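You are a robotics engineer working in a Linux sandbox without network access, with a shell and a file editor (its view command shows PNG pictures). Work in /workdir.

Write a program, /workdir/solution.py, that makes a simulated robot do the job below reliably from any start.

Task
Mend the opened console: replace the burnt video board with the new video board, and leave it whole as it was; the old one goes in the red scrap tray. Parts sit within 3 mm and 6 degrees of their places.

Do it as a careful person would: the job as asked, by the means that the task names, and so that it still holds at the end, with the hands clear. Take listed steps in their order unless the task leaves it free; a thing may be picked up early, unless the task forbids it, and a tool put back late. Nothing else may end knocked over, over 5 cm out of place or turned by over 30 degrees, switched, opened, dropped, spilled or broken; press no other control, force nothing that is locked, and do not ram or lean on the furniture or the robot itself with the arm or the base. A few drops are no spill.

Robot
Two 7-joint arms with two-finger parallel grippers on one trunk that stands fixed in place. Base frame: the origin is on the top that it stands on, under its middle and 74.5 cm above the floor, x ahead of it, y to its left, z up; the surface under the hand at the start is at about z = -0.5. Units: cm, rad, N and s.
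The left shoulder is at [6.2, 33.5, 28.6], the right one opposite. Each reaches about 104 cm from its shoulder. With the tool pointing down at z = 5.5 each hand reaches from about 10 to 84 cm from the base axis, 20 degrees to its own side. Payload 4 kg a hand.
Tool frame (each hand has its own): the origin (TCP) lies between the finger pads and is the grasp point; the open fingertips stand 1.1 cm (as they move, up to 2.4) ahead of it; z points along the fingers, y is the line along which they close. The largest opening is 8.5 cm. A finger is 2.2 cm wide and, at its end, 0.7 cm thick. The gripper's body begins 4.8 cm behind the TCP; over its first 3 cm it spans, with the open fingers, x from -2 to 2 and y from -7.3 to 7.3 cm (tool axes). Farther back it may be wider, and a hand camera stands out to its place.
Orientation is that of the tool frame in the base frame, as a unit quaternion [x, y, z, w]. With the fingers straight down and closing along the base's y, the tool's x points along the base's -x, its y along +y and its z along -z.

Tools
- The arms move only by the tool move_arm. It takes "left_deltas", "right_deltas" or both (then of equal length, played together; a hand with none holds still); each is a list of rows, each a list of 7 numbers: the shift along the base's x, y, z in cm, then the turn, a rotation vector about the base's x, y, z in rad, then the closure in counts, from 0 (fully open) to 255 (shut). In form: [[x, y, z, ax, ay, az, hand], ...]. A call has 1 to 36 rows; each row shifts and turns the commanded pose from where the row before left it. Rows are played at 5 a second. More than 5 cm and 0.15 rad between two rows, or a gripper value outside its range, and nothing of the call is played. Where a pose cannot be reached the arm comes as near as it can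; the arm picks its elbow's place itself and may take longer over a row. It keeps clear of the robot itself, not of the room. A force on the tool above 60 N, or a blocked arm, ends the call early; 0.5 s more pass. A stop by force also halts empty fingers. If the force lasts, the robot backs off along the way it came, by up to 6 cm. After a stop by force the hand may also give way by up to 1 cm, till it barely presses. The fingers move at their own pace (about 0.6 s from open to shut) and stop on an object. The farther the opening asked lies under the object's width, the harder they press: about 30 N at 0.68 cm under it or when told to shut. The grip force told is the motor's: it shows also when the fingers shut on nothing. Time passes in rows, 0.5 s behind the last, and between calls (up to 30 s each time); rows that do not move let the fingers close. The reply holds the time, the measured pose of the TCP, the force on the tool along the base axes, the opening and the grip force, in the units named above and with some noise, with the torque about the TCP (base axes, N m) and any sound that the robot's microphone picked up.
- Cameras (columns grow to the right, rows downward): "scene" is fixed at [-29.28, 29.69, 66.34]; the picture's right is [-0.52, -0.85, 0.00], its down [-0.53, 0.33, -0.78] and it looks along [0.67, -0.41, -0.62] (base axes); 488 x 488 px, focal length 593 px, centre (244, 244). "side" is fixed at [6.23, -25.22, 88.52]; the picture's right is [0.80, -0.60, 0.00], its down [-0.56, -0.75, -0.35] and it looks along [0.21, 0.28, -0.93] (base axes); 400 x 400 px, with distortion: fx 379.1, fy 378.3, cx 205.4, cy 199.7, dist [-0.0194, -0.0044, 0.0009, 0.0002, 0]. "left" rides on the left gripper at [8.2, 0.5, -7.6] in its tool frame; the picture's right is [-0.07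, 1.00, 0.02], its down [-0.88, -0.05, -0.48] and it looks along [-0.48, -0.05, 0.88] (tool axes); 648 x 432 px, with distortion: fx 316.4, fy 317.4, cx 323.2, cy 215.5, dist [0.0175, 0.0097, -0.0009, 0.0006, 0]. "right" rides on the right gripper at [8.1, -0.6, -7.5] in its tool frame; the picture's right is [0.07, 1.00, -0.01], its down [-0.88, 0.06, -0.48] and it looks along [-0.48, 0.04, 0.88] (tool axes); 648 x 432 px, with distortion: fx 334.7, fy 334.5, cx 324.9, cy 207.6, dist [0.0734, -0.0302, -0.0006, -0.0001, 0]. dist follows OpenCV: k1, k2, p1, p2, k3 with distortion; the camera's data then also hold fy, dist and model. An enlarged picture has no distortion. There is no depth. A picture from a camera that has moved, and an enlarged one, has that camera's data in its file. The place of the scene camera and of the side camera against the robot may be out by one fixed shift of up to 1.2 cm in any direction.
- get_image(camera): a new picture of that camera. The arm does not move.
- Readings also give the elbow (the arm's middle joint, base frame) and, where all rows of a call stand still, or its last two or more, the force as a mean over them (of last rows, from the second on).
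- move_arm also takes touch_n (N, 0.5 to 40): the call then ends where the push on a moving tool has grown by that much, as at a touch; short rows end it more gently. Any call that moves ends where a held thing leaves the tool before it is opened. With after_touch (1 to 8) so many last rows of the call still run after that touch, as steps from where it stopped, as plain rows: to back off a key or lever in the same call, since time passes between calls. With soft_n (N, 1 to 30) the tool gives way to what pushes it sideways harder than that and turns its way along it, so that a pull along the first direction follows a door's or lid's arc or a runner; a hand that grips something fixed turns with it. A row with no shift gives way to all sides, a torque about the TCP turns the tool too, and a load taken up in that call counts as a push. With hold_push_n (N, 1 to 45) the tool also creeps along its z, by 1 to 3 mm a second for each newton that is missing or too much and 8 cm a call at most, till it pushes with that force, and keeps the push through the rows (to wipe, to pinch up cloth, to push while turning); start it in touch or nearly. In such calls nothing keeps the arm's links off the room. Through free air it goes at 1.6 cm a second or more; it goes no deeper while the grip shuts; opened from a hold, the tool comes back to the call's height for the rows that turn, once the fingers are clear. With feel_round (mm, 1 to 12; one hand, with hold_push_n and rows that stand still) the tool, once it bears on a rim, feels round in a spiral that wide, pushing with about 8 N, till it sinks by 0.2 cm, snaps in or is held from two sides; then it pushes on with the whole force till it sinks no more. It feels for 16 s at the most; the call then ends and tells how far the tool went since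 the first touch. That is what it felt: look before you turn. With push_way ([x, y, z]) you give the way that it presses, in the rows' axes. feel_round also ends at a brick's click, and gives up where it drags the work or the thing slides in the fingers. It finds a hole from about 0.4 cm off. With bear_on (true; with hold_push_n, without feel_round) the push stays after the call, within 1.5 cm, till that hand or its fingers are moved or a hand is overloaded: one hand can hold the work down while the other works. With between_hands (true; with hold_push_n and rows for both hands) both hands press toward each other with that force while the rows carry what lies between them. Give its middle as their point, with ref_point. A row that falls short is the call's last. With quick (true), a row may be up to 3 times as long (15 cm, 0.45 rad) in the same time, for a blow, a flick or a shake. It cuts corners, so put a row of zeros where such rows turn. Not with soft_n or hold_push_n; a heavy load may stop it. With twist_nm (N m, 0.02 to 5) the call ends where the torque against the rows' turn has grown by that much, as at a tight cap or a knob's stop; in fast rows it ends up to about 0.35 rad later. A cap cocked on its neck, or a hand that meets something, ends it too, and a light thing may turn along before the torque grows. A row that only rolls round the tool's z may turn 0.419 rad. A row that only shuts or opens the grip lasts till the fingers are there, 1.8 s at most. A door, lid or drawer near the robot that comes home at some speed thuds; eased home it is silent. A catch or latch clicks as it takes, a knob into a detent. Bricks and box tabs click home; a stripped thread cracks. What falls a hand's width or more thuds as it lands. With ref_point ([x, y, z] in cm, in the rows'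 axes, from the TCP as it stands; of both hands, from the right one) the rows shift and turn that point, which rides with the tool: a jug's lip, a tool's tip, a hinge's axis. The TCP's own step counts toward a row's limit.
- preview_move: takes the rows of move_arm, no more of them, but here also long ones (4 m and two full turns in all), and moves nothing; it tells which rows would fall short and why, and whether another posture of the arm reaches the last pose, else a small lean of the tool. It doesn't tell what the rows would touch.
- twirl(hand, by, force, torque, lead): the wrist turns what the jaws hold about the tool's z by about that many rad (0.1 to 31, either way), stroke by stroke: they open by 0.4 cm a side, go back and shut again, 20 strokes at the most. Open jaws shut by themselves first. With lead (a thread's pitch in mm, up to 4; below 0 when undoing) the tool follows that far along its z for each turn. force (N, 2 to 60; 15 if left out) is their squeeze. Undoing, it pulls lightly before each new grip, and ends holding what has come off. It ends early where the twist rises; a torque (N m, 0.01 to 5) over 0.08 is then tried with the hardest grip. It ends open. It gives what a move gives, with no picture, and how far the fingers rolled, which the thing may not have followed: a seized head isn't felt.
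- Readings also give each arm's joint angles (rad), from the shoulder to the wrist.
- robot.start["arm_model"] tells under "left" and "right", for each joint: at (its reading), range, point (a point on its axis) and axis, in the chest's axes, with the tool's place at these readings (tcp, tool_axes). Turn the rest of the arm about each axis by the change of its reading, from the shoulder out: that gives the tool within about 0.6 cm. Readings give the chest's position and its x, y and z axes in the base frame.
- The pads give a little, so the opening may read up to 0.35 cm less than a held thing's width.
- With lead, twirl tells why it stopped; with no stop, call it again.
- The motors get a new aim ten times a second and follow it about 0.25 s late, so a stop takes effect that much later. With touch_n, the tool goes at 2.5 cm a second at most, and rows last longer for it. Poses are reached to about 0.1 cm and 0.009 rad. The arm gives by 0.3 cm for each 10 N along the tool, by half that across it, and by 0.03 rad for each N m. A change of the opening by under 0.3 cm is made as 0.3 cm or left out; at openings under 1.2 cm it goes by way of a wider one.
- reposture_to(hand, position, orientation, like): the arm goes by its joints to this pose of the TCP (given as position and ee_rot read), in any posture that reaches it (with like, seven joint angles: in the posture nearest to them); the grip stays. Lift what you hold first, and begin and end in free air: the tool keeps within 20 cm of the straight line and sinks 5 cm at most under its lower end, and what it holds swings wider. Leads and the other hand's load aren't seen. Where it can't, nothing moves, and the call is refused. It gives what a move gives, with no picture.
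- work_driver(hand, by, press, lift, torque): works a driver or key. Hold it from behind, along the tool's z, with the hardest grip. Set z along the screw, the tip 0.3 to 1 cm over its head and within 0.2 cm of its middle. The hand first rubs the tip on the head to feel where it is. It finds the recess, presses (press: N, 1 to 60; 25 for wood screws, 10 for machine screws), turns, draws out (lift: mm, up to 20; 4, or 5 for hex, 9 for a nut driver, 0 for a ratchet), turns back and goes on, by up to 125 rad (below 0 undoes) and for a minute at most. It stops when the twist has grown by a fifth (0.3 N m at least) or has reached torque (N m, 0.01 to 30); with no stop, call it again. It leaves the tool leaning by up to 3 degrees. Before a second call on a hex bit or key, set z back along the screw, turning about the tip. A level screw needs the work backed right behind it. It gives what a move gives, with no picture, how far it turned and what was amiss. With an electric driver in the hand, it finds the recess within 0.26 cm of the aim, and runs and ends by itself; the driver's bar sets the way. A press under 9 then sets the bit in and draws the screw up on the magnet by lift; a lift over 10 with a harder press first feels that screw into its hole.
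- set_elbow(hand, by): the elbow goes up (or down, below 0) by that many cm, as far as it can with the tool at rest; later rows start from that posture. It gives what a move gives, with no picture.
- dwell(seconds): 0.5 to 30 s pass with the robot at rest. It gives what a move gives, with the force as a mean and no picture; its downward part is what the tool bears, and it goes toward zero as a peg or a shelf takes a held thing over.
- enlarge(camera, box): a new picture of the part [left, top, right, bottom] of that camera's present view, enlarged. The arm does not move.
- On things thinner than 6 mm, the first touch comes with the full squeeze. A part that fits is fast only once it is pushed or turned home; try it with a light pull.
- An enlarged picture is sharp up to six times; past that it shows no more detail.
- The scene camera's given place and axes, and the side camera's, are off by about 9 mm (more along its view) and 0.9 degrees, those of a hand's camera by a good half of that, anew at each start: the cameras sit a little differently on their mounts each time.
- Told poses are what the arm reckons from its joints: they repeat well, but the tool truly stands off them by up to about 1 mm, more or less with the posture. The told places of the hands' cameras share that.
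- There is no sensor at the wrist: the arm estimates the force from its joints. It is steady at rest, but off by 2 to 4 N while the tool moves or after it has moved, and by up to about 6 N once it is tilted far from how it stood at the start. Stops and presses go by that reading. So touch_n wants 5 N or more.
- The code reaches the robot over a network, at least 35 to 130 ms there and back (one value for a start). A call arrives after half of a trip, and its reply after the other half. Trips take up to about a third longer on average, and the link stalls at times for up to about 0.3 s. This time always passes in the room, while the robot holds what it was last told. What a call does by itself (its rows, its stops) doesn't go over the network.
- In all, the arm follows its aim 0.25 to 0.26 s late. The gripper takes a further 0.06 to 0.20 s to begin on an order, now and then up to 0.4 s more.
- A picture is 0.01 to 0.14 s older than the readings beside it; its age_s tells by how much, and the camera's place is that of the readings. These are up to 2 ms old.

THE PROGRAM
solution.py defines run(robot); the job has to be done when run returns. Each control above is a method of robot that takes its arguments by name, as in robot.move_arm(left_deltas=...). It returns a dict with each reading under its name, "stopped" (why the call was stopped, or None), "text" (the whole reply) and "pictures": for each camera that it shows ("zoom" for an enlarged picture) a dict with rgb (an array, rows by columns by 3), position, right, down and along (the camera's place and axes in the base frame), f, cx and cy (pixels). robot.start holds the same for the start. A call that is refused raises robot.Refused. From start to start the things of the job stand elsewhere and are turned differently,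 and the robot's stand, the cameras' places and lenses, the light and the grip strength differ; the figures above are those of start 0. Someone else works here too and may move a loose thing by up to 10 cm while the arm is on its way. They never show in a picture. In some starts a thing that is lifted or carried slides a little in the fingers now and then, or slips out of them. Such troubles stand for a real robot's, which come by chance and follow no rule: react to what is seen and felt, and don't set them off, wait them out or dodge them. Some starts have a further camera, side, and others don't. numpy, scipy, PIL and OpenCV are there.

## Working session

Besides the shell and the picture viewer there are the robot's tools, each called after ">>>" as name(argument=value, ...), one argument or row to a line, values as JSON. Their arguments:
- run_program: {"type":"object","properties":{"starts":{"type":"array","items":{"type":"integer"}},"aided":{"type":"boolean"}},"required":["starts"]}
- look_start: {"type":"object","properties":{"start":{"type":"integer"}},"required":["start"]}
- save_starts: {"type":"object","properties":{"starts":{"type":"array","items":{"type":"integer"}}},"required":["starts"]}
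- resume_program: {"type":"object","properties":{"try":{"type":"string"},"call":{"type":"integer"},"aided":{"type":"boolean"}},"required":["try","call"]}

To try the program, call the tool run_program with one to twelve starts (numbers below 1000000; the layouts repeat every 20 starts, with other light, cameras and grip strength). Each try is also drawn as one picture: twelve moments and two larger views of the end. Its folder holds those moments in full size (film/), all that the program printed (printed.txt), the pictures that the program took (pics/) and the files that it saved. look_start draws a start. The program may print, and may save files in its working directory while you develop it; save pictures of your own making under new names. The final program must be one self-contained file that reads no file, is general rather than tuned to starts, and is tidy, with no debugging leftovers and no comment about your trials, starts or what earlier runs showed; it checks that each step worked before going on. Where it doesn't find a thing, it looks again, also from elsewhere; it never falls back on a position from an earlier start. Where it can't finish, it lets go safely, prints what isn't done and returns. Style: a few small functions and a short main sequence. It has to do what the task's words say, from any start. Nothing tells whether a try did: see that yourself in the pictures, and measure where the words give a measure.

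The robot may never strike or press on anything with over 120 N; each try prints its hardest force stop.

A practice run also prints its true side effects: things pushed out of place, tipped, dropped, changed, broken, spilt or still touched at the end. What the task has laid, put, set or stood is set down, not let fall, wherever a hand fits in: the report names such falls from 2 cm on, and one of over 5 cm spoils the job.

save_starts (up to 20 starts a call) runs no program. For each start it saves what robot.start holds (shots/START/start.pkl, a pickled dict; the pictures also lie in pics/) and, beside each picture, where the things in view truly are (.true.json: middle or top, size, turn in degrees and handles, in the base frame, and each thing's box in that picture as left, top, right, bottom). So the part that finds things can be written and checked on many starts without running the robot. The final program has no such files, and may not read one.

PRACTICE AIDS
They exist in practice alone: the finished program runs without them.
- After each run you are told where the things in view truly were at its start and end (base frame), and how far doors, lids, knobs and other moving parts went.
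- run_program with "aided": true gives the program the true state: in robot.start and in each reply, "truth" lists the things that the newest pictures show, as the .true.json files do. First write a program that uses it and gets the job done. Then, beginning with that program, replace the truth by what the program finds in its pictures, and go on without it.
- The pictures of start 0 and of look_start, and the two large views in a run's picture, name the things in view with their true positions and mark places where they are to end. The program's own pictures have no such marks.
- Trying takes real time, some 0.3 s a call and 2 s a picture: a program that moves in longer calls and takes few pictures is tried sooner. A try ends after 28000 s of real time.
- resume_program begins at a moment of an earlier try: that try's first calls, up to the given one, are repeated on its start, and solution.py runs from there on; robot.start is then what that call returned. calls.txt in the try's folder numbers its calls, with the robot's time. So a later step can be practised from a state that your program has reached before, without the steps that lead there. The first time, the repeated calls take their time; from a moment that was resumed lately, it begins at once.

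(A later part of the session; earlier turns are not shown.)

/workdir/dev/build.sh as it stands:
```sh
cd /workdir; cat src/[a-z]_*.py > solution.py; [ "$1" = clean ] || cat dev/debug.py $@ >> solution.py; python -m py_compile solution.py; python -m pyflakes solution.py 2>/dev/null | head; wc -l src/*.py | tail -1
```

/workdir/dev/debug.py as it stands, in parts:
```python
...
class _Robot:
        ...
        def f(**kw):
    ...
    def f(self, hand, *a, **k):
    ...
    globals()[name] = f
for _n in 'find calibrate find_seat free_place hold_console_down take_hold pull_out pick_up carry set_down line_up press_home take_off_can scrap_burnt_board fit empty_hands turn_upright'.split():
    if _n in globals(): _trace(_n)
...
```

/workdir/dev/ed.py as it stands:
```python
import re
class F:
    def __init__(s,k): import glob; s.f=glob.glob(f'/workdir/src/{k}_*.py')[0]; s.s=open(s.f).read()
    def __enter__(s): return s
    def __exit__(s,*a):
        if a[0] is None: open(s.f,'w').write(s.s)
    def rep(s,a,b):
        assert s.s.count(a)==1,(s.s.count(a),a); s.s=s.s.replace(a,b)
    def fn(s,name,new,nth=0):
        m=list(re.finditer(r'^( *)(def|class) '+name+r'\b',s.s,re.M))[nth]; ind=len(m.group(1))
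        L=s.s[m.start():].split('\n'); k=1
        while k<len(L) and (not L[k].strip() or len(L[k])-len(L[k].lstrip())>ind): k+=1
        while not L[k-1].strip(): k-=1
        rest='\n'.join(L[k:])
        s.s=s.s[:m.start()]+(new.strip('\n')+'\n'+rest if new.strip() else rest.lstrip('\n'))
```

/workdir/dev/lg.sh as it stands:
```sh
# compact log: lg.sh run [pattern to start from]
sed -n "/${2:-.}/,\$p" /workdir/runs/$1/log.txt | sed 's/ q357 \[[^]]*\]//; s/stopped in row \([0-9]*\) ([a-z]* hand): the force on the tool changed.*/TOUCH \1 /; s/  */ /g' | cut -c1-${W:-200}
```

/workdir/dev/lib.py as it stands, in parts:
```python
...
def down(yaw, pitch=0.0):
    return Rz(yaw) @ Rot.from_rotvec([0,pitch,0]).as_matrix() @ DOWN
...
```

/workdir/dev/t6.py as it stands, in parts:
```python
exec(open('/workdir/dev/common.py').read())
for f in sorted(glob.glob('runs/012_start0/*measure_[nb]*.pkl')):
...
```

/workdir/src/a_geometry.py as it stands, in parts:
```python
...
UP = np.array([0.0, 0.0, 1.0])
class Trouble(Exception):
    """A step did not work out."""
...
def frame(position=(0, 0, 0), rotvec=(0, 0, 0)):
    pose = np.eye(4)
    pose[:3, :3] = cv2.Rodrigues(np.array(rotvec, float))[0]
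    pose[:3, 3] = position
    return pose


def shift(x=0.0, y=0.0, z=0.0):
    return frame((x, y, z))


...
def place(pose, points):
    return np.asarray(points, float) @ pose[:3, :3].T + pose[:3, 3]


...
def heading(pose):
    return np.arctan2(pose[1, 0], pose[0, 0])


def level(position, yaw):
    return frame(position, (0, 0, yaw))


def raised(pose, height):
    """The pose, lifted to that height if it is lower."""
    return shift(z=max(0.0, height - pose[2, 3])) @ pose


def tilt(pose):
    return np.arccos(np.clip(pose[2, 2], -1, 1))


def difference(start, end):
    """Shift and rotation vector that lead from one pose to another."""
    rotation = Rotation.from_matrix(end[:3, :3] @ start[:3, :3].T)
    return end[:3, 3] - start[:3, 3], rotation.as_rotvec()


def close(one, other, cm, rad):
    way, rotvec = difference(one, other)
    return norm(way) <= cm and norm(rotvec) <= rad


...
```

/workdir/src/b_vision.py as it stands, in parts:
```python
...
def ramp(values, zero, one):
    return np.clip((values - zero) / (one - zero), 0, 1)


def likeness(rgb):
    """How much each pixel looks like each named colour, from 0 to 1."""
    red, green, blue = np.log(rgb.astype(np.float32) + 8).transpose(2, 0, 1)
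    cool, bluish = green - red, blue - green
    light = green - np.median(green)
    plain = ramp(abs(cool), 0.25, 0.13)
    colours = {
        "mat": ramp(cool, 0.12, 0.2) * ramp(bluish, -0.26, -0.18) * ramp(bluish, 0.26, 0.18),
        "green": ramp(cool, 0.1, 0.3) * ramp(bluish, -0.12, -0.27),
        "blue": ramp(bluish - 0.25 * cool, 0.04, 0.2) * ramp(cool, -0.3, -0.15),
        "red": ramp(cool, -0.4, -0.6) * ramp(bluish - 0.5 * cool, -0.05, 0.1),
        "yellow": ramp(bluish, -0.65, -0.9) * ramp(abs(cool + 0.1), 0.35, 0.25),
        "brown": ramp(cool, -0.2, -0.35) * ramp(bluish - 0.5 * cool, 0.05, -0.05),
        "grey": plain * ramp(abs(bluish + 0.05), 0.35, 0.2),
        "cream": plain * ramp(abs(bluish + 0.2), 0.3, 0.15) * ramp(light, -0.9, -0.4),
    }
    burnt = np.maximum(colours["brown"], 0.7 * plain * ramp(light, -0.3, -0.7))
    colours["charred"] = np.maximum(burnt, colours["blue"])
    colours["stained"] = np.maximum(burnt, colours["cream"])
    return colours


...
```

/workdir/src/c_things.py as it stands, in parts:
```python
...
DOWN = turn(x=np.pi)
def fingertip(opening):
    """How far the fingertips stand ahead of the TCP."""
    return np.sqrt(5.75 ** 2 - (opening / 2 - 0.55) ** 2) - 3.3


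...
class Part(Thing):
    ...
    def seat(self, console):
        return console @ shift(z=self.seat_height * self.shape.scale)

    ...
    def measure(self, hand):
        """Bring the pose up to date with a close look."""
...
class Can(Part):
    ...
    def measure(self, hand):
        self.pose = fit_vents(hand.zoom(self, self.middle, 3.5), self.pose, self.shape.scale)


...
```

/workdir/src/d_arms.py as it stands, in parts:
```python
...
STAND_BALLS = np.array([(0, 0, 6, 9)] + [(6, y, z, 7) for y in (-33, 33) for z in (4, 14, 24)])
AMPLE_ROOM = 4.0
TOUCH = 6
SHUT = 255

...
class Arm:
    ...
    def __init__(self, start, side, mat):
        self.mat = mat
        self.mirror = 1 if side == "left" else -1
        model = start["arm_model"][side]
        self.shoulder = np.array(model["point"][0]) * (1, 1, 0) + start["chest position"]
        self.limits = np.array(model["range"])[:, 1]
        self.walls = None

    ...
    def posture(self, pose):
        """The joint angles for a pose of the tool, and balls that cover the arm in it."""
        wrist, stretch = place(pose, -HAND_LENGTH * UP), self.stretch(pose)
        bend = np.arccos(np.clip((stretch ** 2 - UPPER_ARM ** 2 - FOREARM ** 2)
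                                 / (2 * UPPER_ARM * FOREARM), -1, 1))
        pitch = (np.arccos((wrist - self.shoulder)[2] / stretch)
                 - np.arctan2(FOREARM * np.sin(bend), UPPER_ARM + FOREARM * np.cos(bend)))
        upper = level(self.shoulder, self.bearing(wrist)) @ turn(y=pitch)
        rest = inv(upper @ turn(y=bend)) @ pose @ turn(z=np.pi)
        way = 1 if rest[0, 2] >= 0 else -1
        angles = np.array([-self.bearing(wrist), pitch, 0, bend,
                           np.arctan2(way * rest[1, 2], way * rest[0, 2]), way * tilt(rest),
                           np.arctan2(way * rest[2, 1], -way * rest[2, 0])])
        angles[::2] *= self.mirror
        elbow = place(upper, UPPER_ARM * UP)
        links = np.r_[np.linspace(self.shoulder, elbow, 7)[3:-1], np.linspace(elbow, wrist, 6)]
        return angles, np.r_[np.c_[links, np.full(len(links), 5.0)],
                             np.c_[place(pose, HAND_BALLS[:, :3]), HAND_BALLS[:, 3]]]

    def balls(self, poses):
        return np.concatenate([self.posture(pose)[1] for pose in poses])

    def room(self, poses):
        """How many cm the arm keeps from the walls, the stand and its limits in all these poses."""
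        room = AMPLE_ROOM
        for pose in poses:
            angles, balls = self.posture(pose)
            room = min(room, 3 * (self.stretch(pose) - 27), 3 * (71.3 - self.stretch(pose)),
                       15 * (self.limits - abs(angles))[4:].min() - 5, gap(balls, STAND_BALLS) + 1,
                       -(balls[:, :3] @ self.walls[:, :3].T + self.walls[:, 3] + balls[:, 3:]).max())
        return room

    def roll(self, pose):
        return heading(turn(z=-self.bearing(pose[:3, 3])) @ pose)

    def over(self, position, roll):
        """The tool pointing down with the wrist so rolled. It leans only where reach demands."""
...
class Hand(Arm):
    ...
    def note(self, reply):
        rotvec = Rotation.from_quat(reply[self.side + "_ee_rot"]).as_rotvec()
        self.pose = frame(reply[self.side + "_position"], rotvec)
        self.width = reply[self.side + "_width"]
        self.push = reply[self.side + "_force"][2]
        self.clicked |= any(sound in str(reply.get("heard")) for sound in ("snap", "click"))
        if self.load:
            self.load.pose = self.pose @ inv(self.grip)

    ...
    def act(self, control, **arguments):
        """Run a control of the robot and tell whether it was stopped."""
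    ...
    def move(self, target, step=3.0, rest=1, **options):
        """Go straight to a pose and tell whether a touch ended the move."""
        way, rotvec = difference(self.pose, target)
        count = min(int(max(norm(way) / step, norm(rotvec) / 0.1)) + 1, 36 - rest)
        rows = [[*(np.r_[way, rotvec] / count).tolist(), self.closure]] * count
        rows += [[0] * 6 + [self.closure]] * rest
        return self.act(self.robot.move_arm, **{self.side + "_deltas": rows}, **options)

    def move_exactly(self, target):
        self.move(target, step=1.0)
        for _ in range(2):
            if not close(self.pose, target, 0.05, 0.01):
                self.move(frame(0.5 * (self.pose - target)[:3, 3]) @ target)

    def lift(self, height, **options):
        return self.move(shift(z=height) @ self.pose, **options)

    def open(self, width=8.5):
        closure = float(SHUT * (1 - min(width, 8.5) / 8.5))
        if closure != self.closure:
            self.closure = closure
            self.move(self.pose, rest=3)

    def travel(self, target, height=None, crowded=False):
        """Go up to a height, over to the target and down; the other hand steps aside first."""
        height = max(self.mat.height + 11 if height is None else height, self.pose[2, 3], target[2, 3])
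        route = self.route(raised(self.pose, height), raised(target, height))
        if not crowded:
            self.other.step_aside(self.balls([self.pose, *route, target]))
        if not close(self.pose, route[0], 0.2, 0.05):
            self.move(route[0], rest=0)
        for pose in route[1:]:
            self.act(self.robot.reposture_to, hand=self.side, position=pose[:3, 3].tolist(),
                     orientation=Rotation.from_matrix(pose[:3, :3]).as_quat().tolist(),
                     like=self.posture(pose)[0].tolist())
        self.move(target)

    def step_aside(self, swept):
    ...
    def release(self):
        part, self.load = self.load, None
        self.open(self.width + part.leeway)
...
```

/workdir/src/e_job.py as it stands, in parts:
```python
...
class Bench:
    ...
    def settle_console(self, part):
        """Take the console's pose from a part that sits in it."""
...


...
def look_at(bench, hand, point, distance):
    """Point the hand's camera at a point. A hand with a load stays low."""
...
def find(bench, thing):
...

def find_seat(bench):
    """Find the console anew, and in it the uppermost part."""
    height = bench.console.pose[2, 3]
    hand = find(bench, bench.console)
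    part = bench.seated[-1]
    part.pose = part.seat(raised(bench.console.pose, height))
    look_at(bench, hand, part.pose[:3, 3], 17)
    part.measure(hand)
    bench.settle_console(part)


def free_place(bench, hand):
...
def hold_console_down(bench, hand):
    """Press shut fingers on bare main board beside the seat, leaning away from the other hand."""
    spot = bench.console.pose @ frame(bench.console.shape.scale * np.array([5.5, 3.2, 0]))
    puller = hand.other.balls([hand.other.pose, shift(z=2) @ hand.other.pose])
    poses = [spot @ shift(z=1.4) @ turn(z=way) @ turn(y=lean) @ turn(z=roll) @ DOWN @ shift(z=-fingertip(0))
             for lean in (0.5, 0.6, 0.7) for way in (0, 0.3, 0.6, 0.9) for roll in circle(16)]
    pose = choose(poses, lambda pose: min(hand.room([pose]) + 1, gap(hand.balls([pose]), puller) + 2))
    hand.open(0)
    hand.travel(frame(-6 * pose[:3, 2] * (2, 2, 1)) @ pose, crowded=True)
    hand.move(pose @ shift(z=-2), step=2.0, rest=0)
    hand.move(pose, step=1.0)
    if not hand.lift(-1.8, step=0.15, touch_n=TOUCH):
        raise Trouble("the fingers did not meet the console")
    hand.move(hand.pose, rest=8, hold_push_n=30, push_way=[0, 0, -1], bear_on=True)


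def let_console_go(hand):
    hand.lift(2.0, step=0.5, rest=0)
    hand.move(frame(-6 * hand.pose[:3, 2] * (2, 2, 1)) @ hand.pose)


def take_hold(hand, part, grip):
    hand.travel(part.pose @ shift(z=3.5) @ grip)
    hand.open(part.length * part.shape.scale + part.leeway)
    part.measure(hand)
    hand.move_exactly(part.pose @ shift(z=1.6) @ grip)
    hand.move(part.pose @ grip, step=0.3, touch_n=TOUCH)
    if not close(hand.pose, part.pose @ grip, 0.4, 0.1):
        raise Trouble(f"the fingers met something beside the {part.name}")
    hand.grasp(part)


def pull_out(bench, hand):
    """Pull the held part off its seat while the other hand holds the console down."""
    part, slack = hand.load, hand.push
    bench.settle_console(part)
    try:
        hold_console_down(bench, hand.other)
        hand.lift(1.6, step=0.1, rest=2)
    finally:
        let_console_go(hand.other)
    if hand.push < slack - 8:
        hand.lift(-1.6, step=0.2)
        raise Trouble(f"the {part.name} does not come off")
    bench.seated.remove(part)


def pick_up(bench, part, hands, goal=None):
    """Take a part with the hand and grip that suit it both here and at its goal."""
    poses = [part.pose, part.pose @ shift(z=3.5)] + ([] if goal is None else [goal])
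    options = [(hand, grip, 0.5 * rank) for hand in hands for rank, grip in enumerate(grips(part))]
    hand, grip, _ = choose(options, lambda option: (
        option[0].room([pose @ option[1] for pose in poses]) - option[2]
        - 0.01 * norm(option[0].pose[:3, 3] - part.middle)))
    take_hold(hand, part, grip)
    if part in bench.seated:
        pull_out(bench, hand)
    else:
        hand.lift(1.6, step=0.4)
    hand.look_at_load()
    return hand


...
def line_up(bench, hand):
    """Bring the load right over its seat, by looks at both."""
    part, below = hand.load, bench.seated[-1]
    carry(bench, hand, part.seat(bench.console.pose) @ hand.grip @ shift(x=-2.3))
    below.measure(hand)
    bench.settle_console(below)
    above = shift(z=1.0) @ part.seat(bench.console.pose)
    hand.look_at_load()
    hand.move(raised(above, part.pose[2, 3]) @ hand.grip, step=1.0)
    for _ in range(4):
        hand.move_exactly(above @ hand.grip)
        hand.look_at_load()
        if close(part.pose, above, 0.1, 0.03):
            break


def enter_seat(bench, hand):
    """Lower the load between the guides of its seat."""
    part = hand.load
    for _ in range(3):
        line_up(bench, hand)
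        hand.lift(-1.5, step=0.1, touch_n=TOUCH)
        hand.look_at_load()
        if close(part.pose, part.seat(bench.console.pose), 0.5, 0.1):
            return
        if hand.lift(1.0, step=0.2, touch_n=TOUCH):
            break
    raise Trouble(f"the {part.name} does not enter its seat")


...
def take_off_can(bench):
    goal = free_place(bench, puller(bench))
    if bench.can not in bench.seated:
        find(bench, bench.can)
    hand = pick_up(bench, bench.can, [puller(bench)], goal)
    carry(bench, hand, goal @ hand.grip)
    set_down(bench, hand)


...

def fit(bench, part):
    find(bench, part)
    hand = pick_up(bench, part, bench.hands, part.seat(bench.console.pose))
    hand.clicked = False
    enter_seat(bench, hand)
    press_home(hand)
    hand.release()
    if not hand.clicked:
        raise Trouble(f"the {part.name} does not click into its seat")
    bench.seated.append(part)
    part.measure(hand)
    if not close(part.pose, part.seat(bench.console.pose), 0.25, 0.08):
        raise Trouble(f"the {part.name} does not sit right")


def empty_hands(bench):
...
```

View /tmp/a.png

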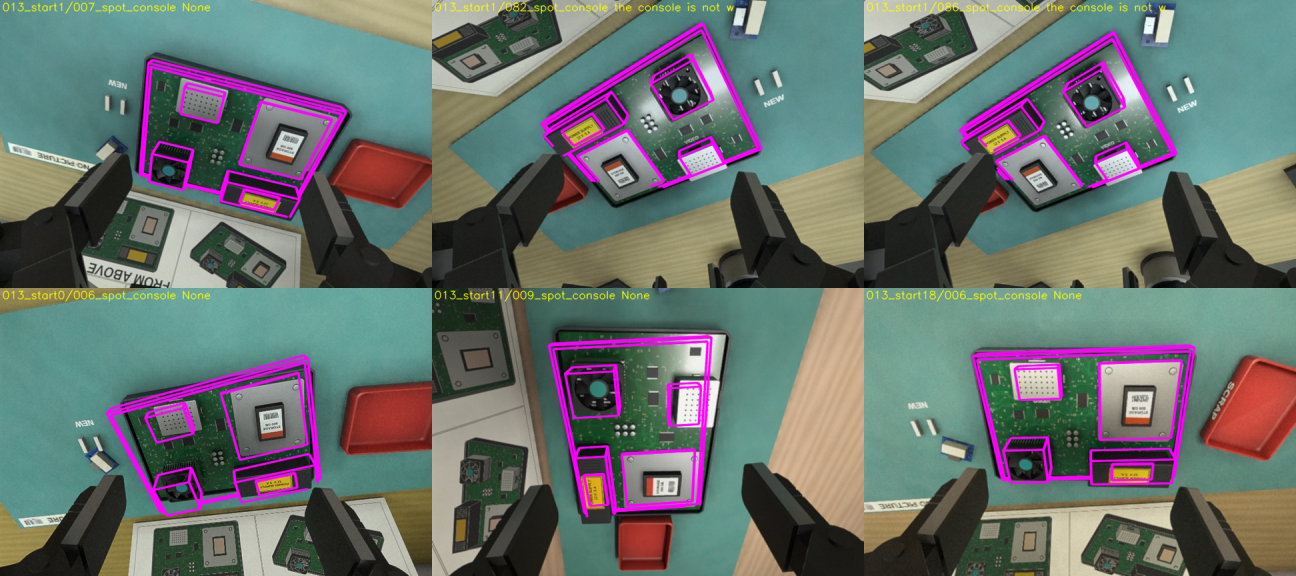

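```bash
cd /workdir && cat > /tmp/e.py <<'E'
import sys; sys.path.insert(0,'/workdir/dev')
from ed import F
with F('b') as f:
    f.rep('''"green": ramp(cool, 0.1, 0.3) * ramp(bluish, -0.12, -0.27),''','''"green": 0.4 * ramp(cool, 0, 0.1) + 0.6 * ramp(cool, 0.1, 0.3) * ramp(bluish, -0.1, -0.25),''')
with F('d') as f:
    f.rep('''self.limits = np.array(model["range"])[:, 1]''','''self.wrist_limits = np.minimum(np.array(model["range"])[4:, 1], (1.7, np.pi, np.pi))''')
    f.rep('15 * (self.limits - abs(angles))[4:].min()','15 * (self.wrist_limits - abs(angles[4:])).min()')
    f.rep('way = 1 if rest[0, 2] >= 0 else -1','way = -1 if rest[0, 2] < -4 * abs(rest[1, 2]) else 1')
    f.fn('roll','''
    def roll(self, pose):
        return -self.mirror * self.posture(pose)[0][6]
''')
    f.rep('''self.push = reply[self.side + "_force"][2]''','''self.force = np.array(reply[self.side + "_force"])''')
    f.rep('''        self.clicked |= any(sound in str(reply.get("heard")) for sound in ("snap", "click"))''','''        self.clicked |= any(sound in str(reply.get("heard")) for sound in ("snap", "click", "pop"))''')
    f.fn('move_exactly','''
    def glide(self, target):
        """Go to a nearby pose by the joints, which keeps the elbow up."""
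        start, (way, rotvec) = self.pose, difference(self.pose, target)
        count = int(max(norm(way) / 12, tilt(inv(start) @ target) / 0.35)) + 1
        if close(start, target, 0.2, 0.03):
            return
        for share in np.arange(1, count + 1) / count:
            pose = frame(start[:3, 3] + share * way, share * rotvec) @ frame(-start[:3, 3]) @ start
            self.act(self.robot.reposture_to, hand=self.side, position=pose[:3, 3].tolist(),
                     orientation=Rotation.from_matrix(pose[:3, :3]).as_quat().tolist(),
                     like=self.posture(pose)[0].tolist())

    def strain(self, way):
        """Pull (1) or push (-1) harder and harder until something gives, then ease off."""
        start, slack, asked = self.pose, self.force, np.zeros(3)
        while (not self.clicked and abs(self.force[2]) < 44 and abs(asked[2]) < 3.5
               and abs(self.pose[2, 3] - start[2, 3]) < 0.4):
            step = 0.3 * way * UP + (self.force - slack) * (1, 1, 0) / SIDEWAYS_STIFFNESS
            self.move(frame(step) @ self.pose, step=0.1)
            asked += step
        self.move(frame((self.pose - start)[:3, 3] - asked) @ self.pose, step=0.3)
''')
    f.rep('AMPLE_ROOM = 4.0\n','AMPLE_ROOM = 4.0\nSIDEWAYS_STIFFNESS = 50.0\n')
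    f.fn('travel','''
    def travel(self, target, height=None, crowded=False):
        """Go up to a height, over to the target and down; the other hand steps aside first."""
        height = max(self.mat.height + 11 if height is None else height, self.pose[2, 3], target[2, 3])
        route = self.route(raised(self.pose, height), raised(target, height)) + [target]
        if not crowded:
            self.other.step_aside(self.balls([self.pose] + route))
        for pose in route:
            self.glide(pose)
        self.move(target)
''')
with F('e') as f:
    f.rep('''    hand.move_exactly(part.pose @ shift(z=1.6) @ grip)
''','''    hand.move(part.pose @ shift(z=1.6) @ grip, step=1.0)
''')
    f.rep('hand.move_exactly(above @ hand.grip)','hand.move(above @ hand.grip, step=0.5)')
    f.rep('hand.lift(-1.5, step=0.1, touch_n=TOUCH)','hand.move(shift(z=-0.5) @ part.seat(bench.console.pose) @ hand.grip, step=0.1, touch_n=TOUCH)')
    f.rep('''    hand.move(pose @ shift(z=-2), step=2.0, rest=0)
''','''    hand.glide(pose @ shift(z=-2))
''')
    f.rep('''    hand.lift(2.0, step=0.5, rest=0)
    hand.move(frame''','''    hand.lift(3.0, step=0.5, rest=0)
    hand.glide(frame''')
    f.fn('find_seat','''
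def find_seat(bench):
    """Find the console anew, and in it the uppermost part."""
    known, part = bench.console.pose, bench.seated[-1]
    hand = find(bench, bench.console)
    part.pose = part.seat(known if close(known, bench.console.pose, 1.5, 0.12) else bench.console.pose)
    look_at(bench, hand, part.pose[:3, 3], 17)
    with suppress(Trouble):
        part.measure(hand)
    bench.settle_console(part)
''')
    f.fn('pull_out','''
def pull_out(bench, hand):
    """Pull the held part off its seat while the other hand holds the console down."""
    part = hand.load
    bench.settle_console(part)
    hold_console_down(bench, hand.other)
    try:
        hand.clicked = False
        hand.strain(1)
        free = shift(z=1.8) @ part.seat(bench.console.pose) @ hand.grip
        if hand.move(raised(hand.pose, free[2, 3]), step=0.2, touch_n=TOUCH + 2):
            raise Trouble(f"the {part.name} does not come off")
        bench.seated.remove(part)
    finally:
        let_console_go(hand.other)
''')
    f.rep('''    poses = [part.pose, part''','''    if part not in bench.seated:
        find(bench, part)
    poses = [part.pose, part''')
    f.rep('''    if bench.can not in bench.seated:
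        find(bench, bench.can)
''','')
    f.fn('press_home','''
def press_on_top(hand, part):
    """Press a part home with the tips of the shut fingers."""
    top = part.shape.scale * np.array(part.grip_point) * (1, 1, 0) + part.shape.high[:, 2].max() * UP
    hand.open(0)
    hand.move(level(place(part.pose, top) + (fingertip(0) + 0.6) * UP, heading(hand.pose)) @ DOWN, step=1.0)
    hand.lift(-1.4, step=0.15, touch_n=TOUCH)
    hand.strain(-1)
    hand.lift(2.5, step=1.0)
    hand.open()
''')
    f.fn('fit','''
def fit(bench, part):
    hand = pick_up(bench, part, bench.hands, part.seat(bench.console.pose))
    hand.clicked = False
    enter_seat(bench, hand)
    bench.seated.append(part)
    hand.strain(-1)
    hand.release()
    if not hand.clicked:
        part.measure(hand)
        press_on_top(hand, part)
    part.measure(hand)
    if not (hand.clicked and close(part.pose, part.seat(bench.console.pose), 0.3, 0.08)):
        raise Trouble(f"the {part.name} has not clicked into its seat")
''')
E
python /tmp/e.py && sed -i 's/line_up press_home/line_up press_on_top enter_seat/' dev/debug.py && sh dev/build.sh
```

```text
 1194 total
```

>>> run_program(
  starts=[1,11,18,2,3,4,5,6],
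  aided=true,
)

```text
start 1: the program ran to its end; ended at 317 s after 239 calls; force stops 0; side effects: none; picture: runs/014_start1/film.png
truly, at the start (base frame, cm): new video board middle [41.5, -25.7, 0.8], turned 135.0 degrees; steel shield can middle [30.3, -10.5, 3.0], turned -102.0 degrees; red scrap tray top [40.7, 15.1, 0.4], turned -101.0 degrees; red scrap tray middle [40.7, 15.1, 1.2], turned 79.0 degrees; opened console middle [37.4, -6.5, 2.7], turned -102.0 degrees; teal job board middle [35.4, -7.7, 0.1], turned -101.0 degrees; video board leaflet middle [62.3, -14.5, 12.5], turned -101.0 degrees
truly, at the end (base frame, cm): new video board middle [30.3, -10.4, 2.9], turned -102.0 degrees; steel shield can middle [30.3, -10.4, 3.0], turned -102.0 degrees; burnt video board middle [40.0, 14.7, 1.2], turned -72.0 degrees; red scrap tray top [40.7, 15.1, 0.4], turned -101.0 degrees; red scrap tray middle [40.7, 15.1, 1.2], turned 79.0 degrees; opened console middle [37.5, -6.5, 2.7], turned -102.0 degrees; teal job board middle [35.4, -7.7, 0.1], turned -101.0 degrees; video board leaflet middle [62.3, -14.5, 12.5], turned -101.0 degrees
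The console is mended.
calls 239 real 539 s cpu 5

start 11: the program ran to its end; ended at 190 s after 128 calls; force stops 0; side effects: none; picture: runs/014_start11/film.png
truly, at the start (base frame, cm): new video board middle [35.3, 1.8, 2.2], turned -54.0 degrees; steel shield can middle [47.5, 8.3, 3.5], turned -164.0 degrees; red scrap tray top [73.6, 10.2, 1.1], turned -165.0 degrees; video board leaflet middle [57.2, -20.3, 13.1], turned -165.0 degrees; opened console middle [54.3, 4.0, 3.2], turned -164.0 degrees; teal job board middle [50.3, 6.1, 0.6], turned -165.0 degrees; red scrap tray middle [73.6, 10.2, 1.9], turned 15.0 degrees
truly, at the end (base frame, cm): new video board middle [35.3, 1.8, 2.2], turned -54.0 degrees; steel shield can middle [47.5, 8.3, 3.5], turned -164.0 degrees; burnt video board middle [47.5, 8.3, 3.5], turned -164.0 degrees; red scrap tray top [73.6, 10.2, 1.1], turned -165.0 degrees; teal job board middle [50.3, 6.1, 0.6], turned -165.0 degrees; opened console middle [54.3, 4.0, 3.2], turned -164.0 degrees; video board leaflet middle [57.2, -20.3, 13.1], turned -165.0 degrees; red scrap tray middle [73.6, 10.2, 1.9], turned 15.0 degrees
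Trouble: a move was stopped: stopped (right hand): the arm was blocked (upper arm on something outside); the commanded pose is now the measured one.
Trouble: a move was stopped: stopped (right hand): the arm was blocked (upper arm on something outside); the commanded pose is now the measured one.
Not done: take the shield can off; put the burnt board in the scrap tray; fit the new board; put the shield can back
calls 128 real 285 s cpu 3

start 18: the program ran to its end; ended at 498 s after 362 calls; force stops 0; side effects: none; picture: runs/014_start18/film.png
truly, at the start (base frame, cm): new video board middle [34.9, 0.6, 1.3], turned 9.0 degrees; steel shield can middle [41.3, 16.5, 3.4], turned -152.0 degrees; red scrap tray top [66.6, 25.1, 1.0], turned 102.0 degrees; video board leaflet middle [59.4, -9.9, 13.1], turned -147.0 degrees; teal job board middle [43.0, 12.0, 0.6], turned -146.0 degrees; opened console middle [48.4, 13.7, 3.1], turned -152.0 degrees; red scrap tray middle [66.6, 25.1, 1.9], turned -78.0 degrees
truly, at the end (base frame, cm): new video board middle [45.6, 27.0, 1.3], turned -153.0 degrees; steel shield can middle [38.0, 22.9, 1.7], turned -151.0 degrees; burnt video board middle [66.0, 25.6, 1.7], turned -127.0 degrees; red scrap tray top [66.6, 25.1, 1.0], turned 102.0 degrees; opened console middle [48.5, 13.8, 3.1], turned -153.0 degrees; teal job board middle [43.0, 12.1, 0.6], turned -146.0 degrees; red scrap tray middle [66.6, 25.1, 1.9], turned -78.0 degrees; video board leaflet middle [59.4, -9.9, 13.1], turned -147.0 degrees
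Trouble: the shield can does not come off.
Trouble: the burnt board is not in the tray.
Trouble: something is in the way under the burnt board.
Not done: put the burnt board in the scrap tray; fit the new board; put the shield can back
calls 362 real 772 s cpu 16

start 2: the program ran to its end; ended at 321 s after 258 calls; force stops 0; side effects: none; picture: runs/014_start2/film.png
truly, at the start (base frame, cm): new video board middle [37.4, -20.5, 0.9], turned -120.0 degrees; steel shield can middle [31.4, -6.5, 2.5], turned -88.0 degrees; red scrap tray top [38.2, 20.7, 0.2], turned -97.0 degrees; red scrap tray middle [38.2, 20.7, 1.1], turned 83.0 degrees; opened console middle [37.1, -1.3, 2.2], turned -88.0 degrees; video board leaflet middle [62.2, -4.5, 12.3], turned -92.0 degrees; teal job board middle [34.3, -2.4, -0.2], turned -92.0 degrees
truly, at the end (base frame, cm): new video board middle [23.6, 9.1, 0.5], turned -82.0 degrees; steel shield can middle [24.2, -6.6, 0.8], turned -88.0 degrees; burnt video board middle [37.7, 20.2, 0.9], turned -51.0 degrees; red scrap tray top [38.2, 20.7, 0.2], turned -97.0 degrees; teal job board middle [34.3, -2.4, -0.2], turned -92.0 degrees; opened console middle [37.1, -1.2, 2.2], turned -88.0 degrees; red scrap tray middle [38.2, 20.7, 1.1], turned 83.0 degrees; video board leaflet middle [62.2, -4.5, 12.3], turned -92.0 degrees
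Trouble: the new board does not enter its seat.
Trouble: the new board is not where it was expected.
Not done: fit the new board; put the shield can back
calls 258 real 542 s cpu 10

start 3: the program ran to its end; ended at 411 s after 323 calls; force stops 1, the hardest at 60 N; side effects: none; picture: runs/014_start3/film.png
truly, at the start (base frame, cm): new video board middle [38.8, -16.0, 0.8], turned 86.0 degrees; steel shield can middle [31.9, -3.8, 2.9], turned -93.0 degrees; red scrap tray top [42.7, 24.2, 0.5], turned 74.0 degrees; video board leaflet middle [64.2, -7.2, 12.6], turned -99.0 degrees; red scrap tray middle [42.7, 24.2, 1.3], turned -106.0 degrees; opened console middle [38.1, 1.0, 2.6], turned -93.0 degrees; teal job board middle [37.3, -2.8, 0.1], turned -99.0 degrees
truly, at the end (base frame, cm): new video board middle [32.0, -3.7, 2.9], turned -94.0 degrees; steel shield can middle [32.0, -3.7, 2.9], turned -94.0 degrees; burnt video board middle [42.2, 24.0, 1.2], turned -58.0 degrees; red scrap tray top [42.7, 24.2, 0.5], turned 74.0 degrees; opened console middle [38.2, 1.0, 2.6], turned -94.0 degrees; teal job board middle [37.3, -2.8, 0.1], turned -99.0 degrees; video board leaflet middle [64.2, -7.2, 12.6], turned -99.0 degrees; red scrap tray middle [42.7, 24.2, 1.3], turned -106.0 degrees
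Trouble: a move was stopped: stopped in row 2 (right hand): the force on the tool passed its limit at 60 N (the readings are from after the stop); the commanded pose is now the measured one.
Trouble: the shield can is not where it was expected.
The console is mended.
calls 323 real 657 s cpu 8

start 4: the program ran to its end; ended at 324 s after 238 calls; force stops 0; side effects: none; picture: runs/014_start4/film.png
truly, at the start (base frame, cm): new video board middle [47.3, -13.0, 1.5], turned -143.0 degrees; steel shield can middle [31.3, 1.2, 3.7], turned -78.0 degrees; red scrap tray top [32.9, 29.3, 1.1], turned -62.0 degrees; video board leaflet middle [61.7, 10.3, 13.2], turned -78.0 degrees; red scrap tray middle [32.9, 29.3, 1.9], turned 118.0 degrees; opened console middle [36.3, 7.8, 3.3], turned -78.0 degrees; teal job board middle [35.1, 4.5, 0.7], turned -78.0 degrees
truly, at the end (base frame, cm): new video board middle [31.4, 1.3, 3.6], turned -78.0 degrees; steel shield can middle [31.4, 1.3, 3.7], turned -78.0 degrees; burnt video board middle [32.3, 28.4, 1.9], turned -39.0 degrees; red scrap tray top [33.0, 29.3, 1.1], turned -62.0 degrees; red scrap tray middle [33.0, 29.3, 1.9], turned 118.0 degrees; teal job board middle [35.1, 4.5, 0.7], turned -78.0 degrees; opened console middle [36.3, 7.8, 3.3], turned -78.0 degrees; video board leaflet middle [61.7, 10.3, 13.2], turned -78.0 degrees
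The console is mended.
calls 238 real 512 s cpu 6

start 5: the program ran to its end; ended at 366 s after 279 calls; force stops 0; side effects: none; picture: runs/014_start5/film.png
truly, at the start (base frame, cm): new video board middle [38.2, -23.8, 2.1], turned -11.0 degrees; steel shield can middle [34.6, -8.5, 3.5], turned -81.0 degrees; red scrap tray top [40.7, 21.0, 1.0], turned -107.0 degrees; red scrap tray middle [40.7, 21.0, 1.7], turned 73.0 degrees; opened console middle [39.8, -2.4, 3.1], turned -81.0 degrees; video board leaflet middle [64.3, -6.1, 13.1], turned -92.0 degrees; teal job board middle [37.0, -5.3, 0.6], turned -92.0 degrees
truly, at the end (base frame, cm): new video board middle [34.7, -8.5, 3.4], turned -81.0 degrees; steel shield can middle [34.7, -8.5, 3.5], turned -81.0 degrees; burnt video board middle [40.0, 20.6, 1.7], turned -49.0 degrees; red scrap tray top [40.7, 21.0, 1.0], turned -107.0 degrees; teal job board middle [37.0, -5.3, 0.6], turned -92.0 degrees; opened console middle [39.8, -2.4, 3.1], turned -81.0 degrees; video board leaflet middle [64.3, -6.1, 13.1], turned -92.0 degrees; red scrap tray middle [40.7, 21.0, 1.7], turned 73.0 degrees
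The console is mended.
calls 279 real 572 s cpu 7

start 6: the program ran to its end; ended at 359 s after 263 calls; force stops 0; side effects: none; picture: runs/014_start6/film.png
truly, at the start (base frame, cm): new video board middle [42.0, -20.0, 1.1], turned 146.0 degrees; steel shield can middle [30.4, -4.0, 3.3], turned -104.0 degrees; red scrap tray top [41.3, 20.9, 0.8], turned -9.0 degrees; red scrap tray middle [41.3, 20.9, 1.5], turned 171.0 degrees; video board leaflet middle [63.5, -8.8, 12.9], turned -104.0 degrees; opened console middle [37.6, -0.3, 3.0], turned -104.0 degrees; teal job board middle [36.4, -2.8, 0.4], turned -103.0 degrees
truly, at the end (base frame, cm): new video board middle [30.4, -3.9, 3.2], turned -104.0 degrees; steel shield can middle [30.4, -3.9, 3.3], turned -104.0 degrees; burnt video board middle [40.6, 20.5, 1.5], turned -64.0 degrees; red scrap tray top [41.3, 20.9, 0.8], turned -9.0 degrees; red scrap tray middle [41.3, 20.9, 1.5], turned 171.0 degrees; opened console middle [37.7, -0.2, 3.0], turned -104.0 degrees; teal job board middle [36.5, -2.7, 0.4], turned -103.0 degrees; video board leaflet middle [63.5, -8.8, 12.9], turned -104.0 degrees
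The console is mended.
calls 263 real 588 s cpu 6
```

```bash
cd /workdir; echo ==11; grep -B9 -m1 blocked runs/014_start11/log.txt | cut -c1-150; echo ==18; sh dev/lg.sh 014_start18 pull_out | grep -v ' repo ' | grep -B14 -m1 TROUBLE;  sh dev/lg.sh 014_start18 scrap_b | grep -E 'SPOT|MEAS|TROUB|match' | head -24; echo ==2; sh dev/lg.sh 014_start2 enter_seat | grep -E 'MEAS|TOUCH|TROUB' | head -12; echo ==3;  sh dev/lg.sh 014_start3 | grep -B8 -m1 TROUBLE;  sh dev/lg.sh 014_start3 | grep -B6 -m1 'shield can is not'
```

```text
==11
 84 114.9     move l [0. 0. 0.] -> [47.5, 8.29, 5.26] F [-0.3, -2.3, 0.7] w 5.68 q357 [ 0.05 -0.04 -2.35] 
 84 114.9    > pull_out left
 84 114.9     > hold_console_down right
 84 114.9      choose hold_console_down 192 room 4.6 0.1s
 85 116.9      move r [0. 0. 0.] -> [26.04, -12.28, 14.56] F [1.1, 1.2, 1.7] w 0.0 q357 [-0.03  0.01 -0.01] 
 86 118.6      repo r dq 0.02 -> [31.49, -7.98, 14.55] F [-2.2, -1.8, 2.4] w 0.0 q357 [-0.02  0.01  0.29] 
 87 120.2      repo r dq 0.03 -> [37.04, -3.76, 14.52] F [-1.1, -1.0, 1.4] w 0.0 q357 [-0.03  0.02  0.6 ] 
 88 122.4      repo r dq 0.02 -> [37.03, -3.74, 13.05] F [-1.9, -0.1, 0.6] w 0.0 q357 [-0.02 -0.48  0.3 ] 
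 89 126.0      repo r dq 0.02 -> [37.05, -3.7, 11.58] F [-2.7, 2.6, 1.8] w 0.0 q357 [-0.02 -1.48  0.48] 
 90 129.6      repo r dq 1.84 -> [39.04, -6.76, 5.76] F [-2.6, -0.2, 0.8] w 0.0 q357 [-0.67 -1.04 -0.47] stopped (right hand): the arm was blocked (up
==18
 84 109.1 > pull_out left
 84 109.1 > hold_console_down right
 84 109.1 choose hold_console_down 192 room 0.6 0.1s
 85 111.2 move r [0. 0. 0.] -> [39.98, -7.73, 14.8] F [0.3, -0.3, 1.5] w 0.0 
 90 125.3 move r [ 0.05 0.01 -0.01] -> [31.74, 7.96, 11.24] F [0.9, -0.4, 2.8] w 0.0 
 92 127.7 move r [ 0.84 0.49 -1.69] -> [36.77, 10.67, 6.01] F [-0.4, 1.1, 1.2] w 0.0 
 93 130.6 move r [ 0. 0. -1.8] -> [36.89, 10.66, 4.89] F [0.0, 0.2, 1.8] w 0.0 TOUCH 11 
 94 132.9 move r [0. 0. 0.] -> [36.9, 10.67, 4.86] F [-5.0, -4.9, 30.4] w 0.0 
 95 134.3 move l [0. 0. 0.3] -> [41.26, 16.53, 5.41] F [1.8, 0.4, -8.6] w 5.35 
 96 135.9 move l [ 0.02 -0.01 0.3 ] -> [41.33, 16.5, 6.02] F [0.4, 0.7, -0.5] w 5.35 heard: pop
 97 136.9 move l [ 0.05 -0.02 0.01] -> [41.32, 16.51, 6.0] F [0.4, 0.7, -0.5] w 5.35 
 98 138.9 move l [0. 0. 1.22] -> [41.42, 16.63, 6.57] F [2.7, 0.0, -3.2] w 5.35 TOUCH 7 
 99 140.8 move r [0. 0. 3.] -> [36.86, 10.6, 6.59] F [1.4, 0.2, 0.8] w 0.0 
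100 142.3 TROUBLE in pull_out the shield can does not come off
158 234.3 match red reach 42 0.00 [8.68 -0.95 0.82] y-160.0 t0.0
159 234.3 match red reach 42 1.27 [67.15 23.49 0.82] y-80.0 t0.0
167 245.4 match red reach 5 1.08 [66.49 25.14 0.82] y-80.0 t0.0
167 245.4 SPOT scrap tray None => [66.49 25.14 0.82] y-80.0 t0.0 [] TRUE d [-0.11 0.04 0.12] y -78.0 t 0
174 254.6 MEASURE burnt board [41.27 16.56 2.85] y-150.9 t0.0 => [41.28 16.57 2.79] y-152.5 t0.0 [0.93] TRUE d [-0.02 -0.03 0.15] y -152.0 t 0
195 297.2 MEASURE burnt board [41.39 16.54 4.53] y-152.5 t0.1 => [41.48 16.44 4.68] y-152.4 t1.3 [0.72 0.73 0.88] TRUE d [ 0.08 -0.14 0.24] y -152.0 t 0
202 304.5 match red reach 5 0.79 [66.82 24.81 0.82] y-80.0 t0.0
202 304.5 SPOT scrap tray [66.49 25.14 0.82] y-80.0 t0.0 => [66.82 24.81 0.82] y-80.0 t0.0 [] TRUE d [ 0.22 -0.29 0.12] y -78.0 t 0
210 317.9 match red reach 5 0.72 [66.49 25.14 0.82] y-80.0 t0.0
210 317.9 SPOT scrap tray [66.82 24.81 0.82] y-80.0 t0.0 => [66.49 25.14 0.82] y-80.0 t0.0 [] TRUE d [-0.11 0.04 0.12] y -78.0 t 0
214 321.3 match charred reach 5 0.24 [65.52 25.51 0.82] y-150.0 t0.0
214 321.3 SPOT burnt board [66.03 25.50 1.34] y-127.0 t1.7 => the burnt board is not where it was expected [] TRUE d [ 0.12 -0.09 0.31] y -127.0 t 0
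215 321.3 match charred reach 42 1.08 [43.37 -2.77 0.82] y-140.0 t0.0
223 333.2 match charred reach 5 0.40 [48.00 -6.53 0.82] y30.0 t0.0
223 333.2 SPOT burnt board [66.03 25.50 1.34] y-127.0 t1.7 => [48.00 -6.53 0.82] y30.0 t0.0 [] TRUE d [-17.9 -32.13 -0.21] y -127.0 t 0
224 333.2 match charred reach 1.5 0.55 [46.58 -5.29 1.79] y18.1 t22.4
224 333.2 MEASURE burnt board [48.00 -6.53 0.82] y30.0 t0.0 => the burnt board is not where it was expected [0.11 0.25 0.17 0.19 0.19 0.2 0.17 0.17 0.21 0.17 0.2 0.24 0.25] TRUE d [-17.9 -32.13 -0.21]
225 333.2 match charred reach 42 0.71 [74.16 25.77 0.82] y-180.0 t0.0
230 341.8 match charred reach 5 -0.10 [75.16 30.15 0.82] y-70.0 t0.0
230 341.8 SPOT burnt board [66.03 25.50 1.34] y-127.0 t1.7 => the burnt board is not where it was expected [] TRUE d [ 0.12 -0.09 0.31] y -127.0 t 0
231 341.8 match charred reach 42 0.23 [74.66 32.40 0.82] y120.0 t0.0
232 341.8 match charred reach 42 0.64 [30.98 -13.54 0.82] y-100.0 t0.0
238 349.3 match charred reach 5 0.35 [28.35 -15.66 0.82] y-90.0 t0.0
238 349.3 SPOT burnt board [66.03 25.50 1.34] y-127.0 t1.7 => the burnt board is not where it was expected [] TRUE d [ 0.12 -0.09 0.31] y -127.0 t 0
==2
178 235.8 MEASURE socket [31.45 -6.45 1.46] y-87.8 t0.0 => [31.48 -6.41 1.55] y-87.8 t0.0 [0.94]
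179 235.8 MEASURE new board [29.17 -6.57 3.96] y-88.1 t0.4 => [29.24 -6.58 4.02] y-90.7 t3.1 [0.79 0.79 0.8 0.8 0.71 0.82] TRUE d [ 0.13 -0.02 0.19] y -89.0 t 1
182 238.9 MEASURE new board [31.54 -6.40 2.84] y-87.7 t0.2 => [31.55 -6.40 2.88] y-87.7 t0.2 [0.74 0.74 0.74 0.74 0.74 0.57 0.48 0.54 0.5 0.72 0.52 0.44 0.47] TRUE d [ 0.15 -0. 0.15] y -86.0 t 3
183 241.4 move r [-0.07 -0.01 -1.53] -> [32.19, -6.19, 5.27] F [-0.7, 1.1, -0.3] w 3.2 TOUCH 7 
184 241.4 MEASURE new board [31.62 -6.39 2.51] y-88.0 t0.3 => [31.62 -6.36 2.53] y-83.7 t5.7 [0.77 0.78 0.77 0.77 0.6 0.79 0.55 0.73 0.39 0.55 0.45 0.46 0.43] TRUE d [0.11 0.11 0.2 ] y -86.0 t 3
190 247.6 MEASURE socket [31.48 -6.41 1.55] y-87.8 t0.0 => [31.47 -6.43 1.54] y-87.8 t0.0 [0.93]
191 247.6 MEASURE new board [29.18 -6.43 4.12] y-87.7 t0.1 => [29.14 -6.43 4.03] y-87.5 t0.1 [0.81] TRUE d [0.14 0.07 0.11] y -90.0 t 3
194 250.5 MEASURE new board [31.46 -6.41 2.87] y-87.9 t0.1 => [31.47 -6.40 2.86] y-88.3 t0.9 [0.76 0.76 0.79 0.79 0.79 0.68 0.59 0.62 0.55 0.58 0.51 0.45 0.47] TRUE d [0.08 0.09 0.13] y -90.0 t 3
195 252.8 move r [-0.03 0.01 -1.5 ] -> [32.09, -6.57, 5.53] F [-0.9, -0.1, 0.2] w 3.2 TOUCH 6 
196 252.8 MEASURE new board [31.48 -6.44 2.68] y-88.3 t0.4 => [31.45 -6.45 2.72] y-88.3 t0.4 [0.81] TRUE d [0.05 0.05 0.19] y -90.0 t 2
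202 258.4 MEASURE socket [31.47 -6.43 1.54] y-87.8 t0.0 => [31.48 -6.44 1.53] y-87.8 t0.0 [0.94]
203 258.4 MEASURE new board [29.22 -6.46 4.09] y-87.6 t0.2 => [29.23 -6.46 4.06] y-87.5 t0.2 [0.81] TRUE d [0.13 0.04 0.13] y -89.0 t 2
==3
131 178.4 move l [0. 0. 0.3] -> [32.59, -3.89, 4.97] F [1.9, -0.9, -9.0] w 3.26 
132 179.9 move l [ 0.02 -0.03 0.3 ] -> [32.59, -3.89, 4.97] F [2.7, -2.2, -16.5] w 3.26 
133 181.4 move l [ 0.03 -0.06 0.3 ] -> [32.61, -3.87, 4.97] F [1.6, -1.1, -23.1] w 3.26 
134 183.0 move l [ 0.01 -0.03 0.3 ] -> [32.62, -3.87, 5.02] F [3.8, -0.3, -26.3] w 3.26 
135 184.6 move l [ 0.06 -0.02 0.3 ] -> [32.65, -3.87, 5.14] F [4.8, -1.9, -30.3] w 3.26 
136 185.4 move l [ 0.08 -0.05 0.3 ] -> [32.79, -3.99, 5.64] F [2.9, -0.2, 2.3] w 3.26 stopped in row 2 (right hand): the force on the tool passed its limit at 60 N (the readings are from after the sto
137 187.4 move r [0. 0. 3.] -> [35.9, -11.01, 7.43] F [-1.5, -0.6, -1.9] w 0.0 stops so far: 1, the hardest at 60 N
138 188.7 repo r dq 0.00 -> [39.94, -17.68, 12.05] F [-1.3, 0.1, -0.7] w 0.0 stops so far: 1, the hardest at 60 N
138 188.7 TROUBLE in pull_out a move was stopped: stopped in row 2 (right hand): the force on the tool passed its limit at 60 N (the readings are from after the stop); the commanded pose is now the me
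257 335.5 choose pick_up 4 room 3.9 0.0s
257 335.5 > take_hold right shield can
258 336.4 repo r dq 0.03 -> [24.61, -3.16, 11.1] F [-1.7, -0.4, -0.3] w 8.51 stops so far: 1, the hardest at 60 N
259 337.6 repo r dq 0.00 -> [24.57, -3.09, 6.55] F [-1.0, -1.2, 1.6] w 8.51 stops so far: 1, the hardest at 60 N
260 338.5 move r [-0. -0.06 0.04] -> [24.55, -3.16, 6.64] F [-1.0, -0.4, 0.7] w 8.51 stops so far: 1, the hardest at 60 N
261 340.1 move r [0. 0. 0.] -> [24.55, -3.16, 6.63] F [-0.9, -0.5, 0.7] w 6.91 stops so far: 1, the hardest at 60 N
262 340.1 MEASURE shield can [24.56 -3.15 0.11] y-93.0 t0.1 => the shield can is not where it was expected [] TRUE d [-0.24 5.75 -0.02] y -92.0 t 0
```

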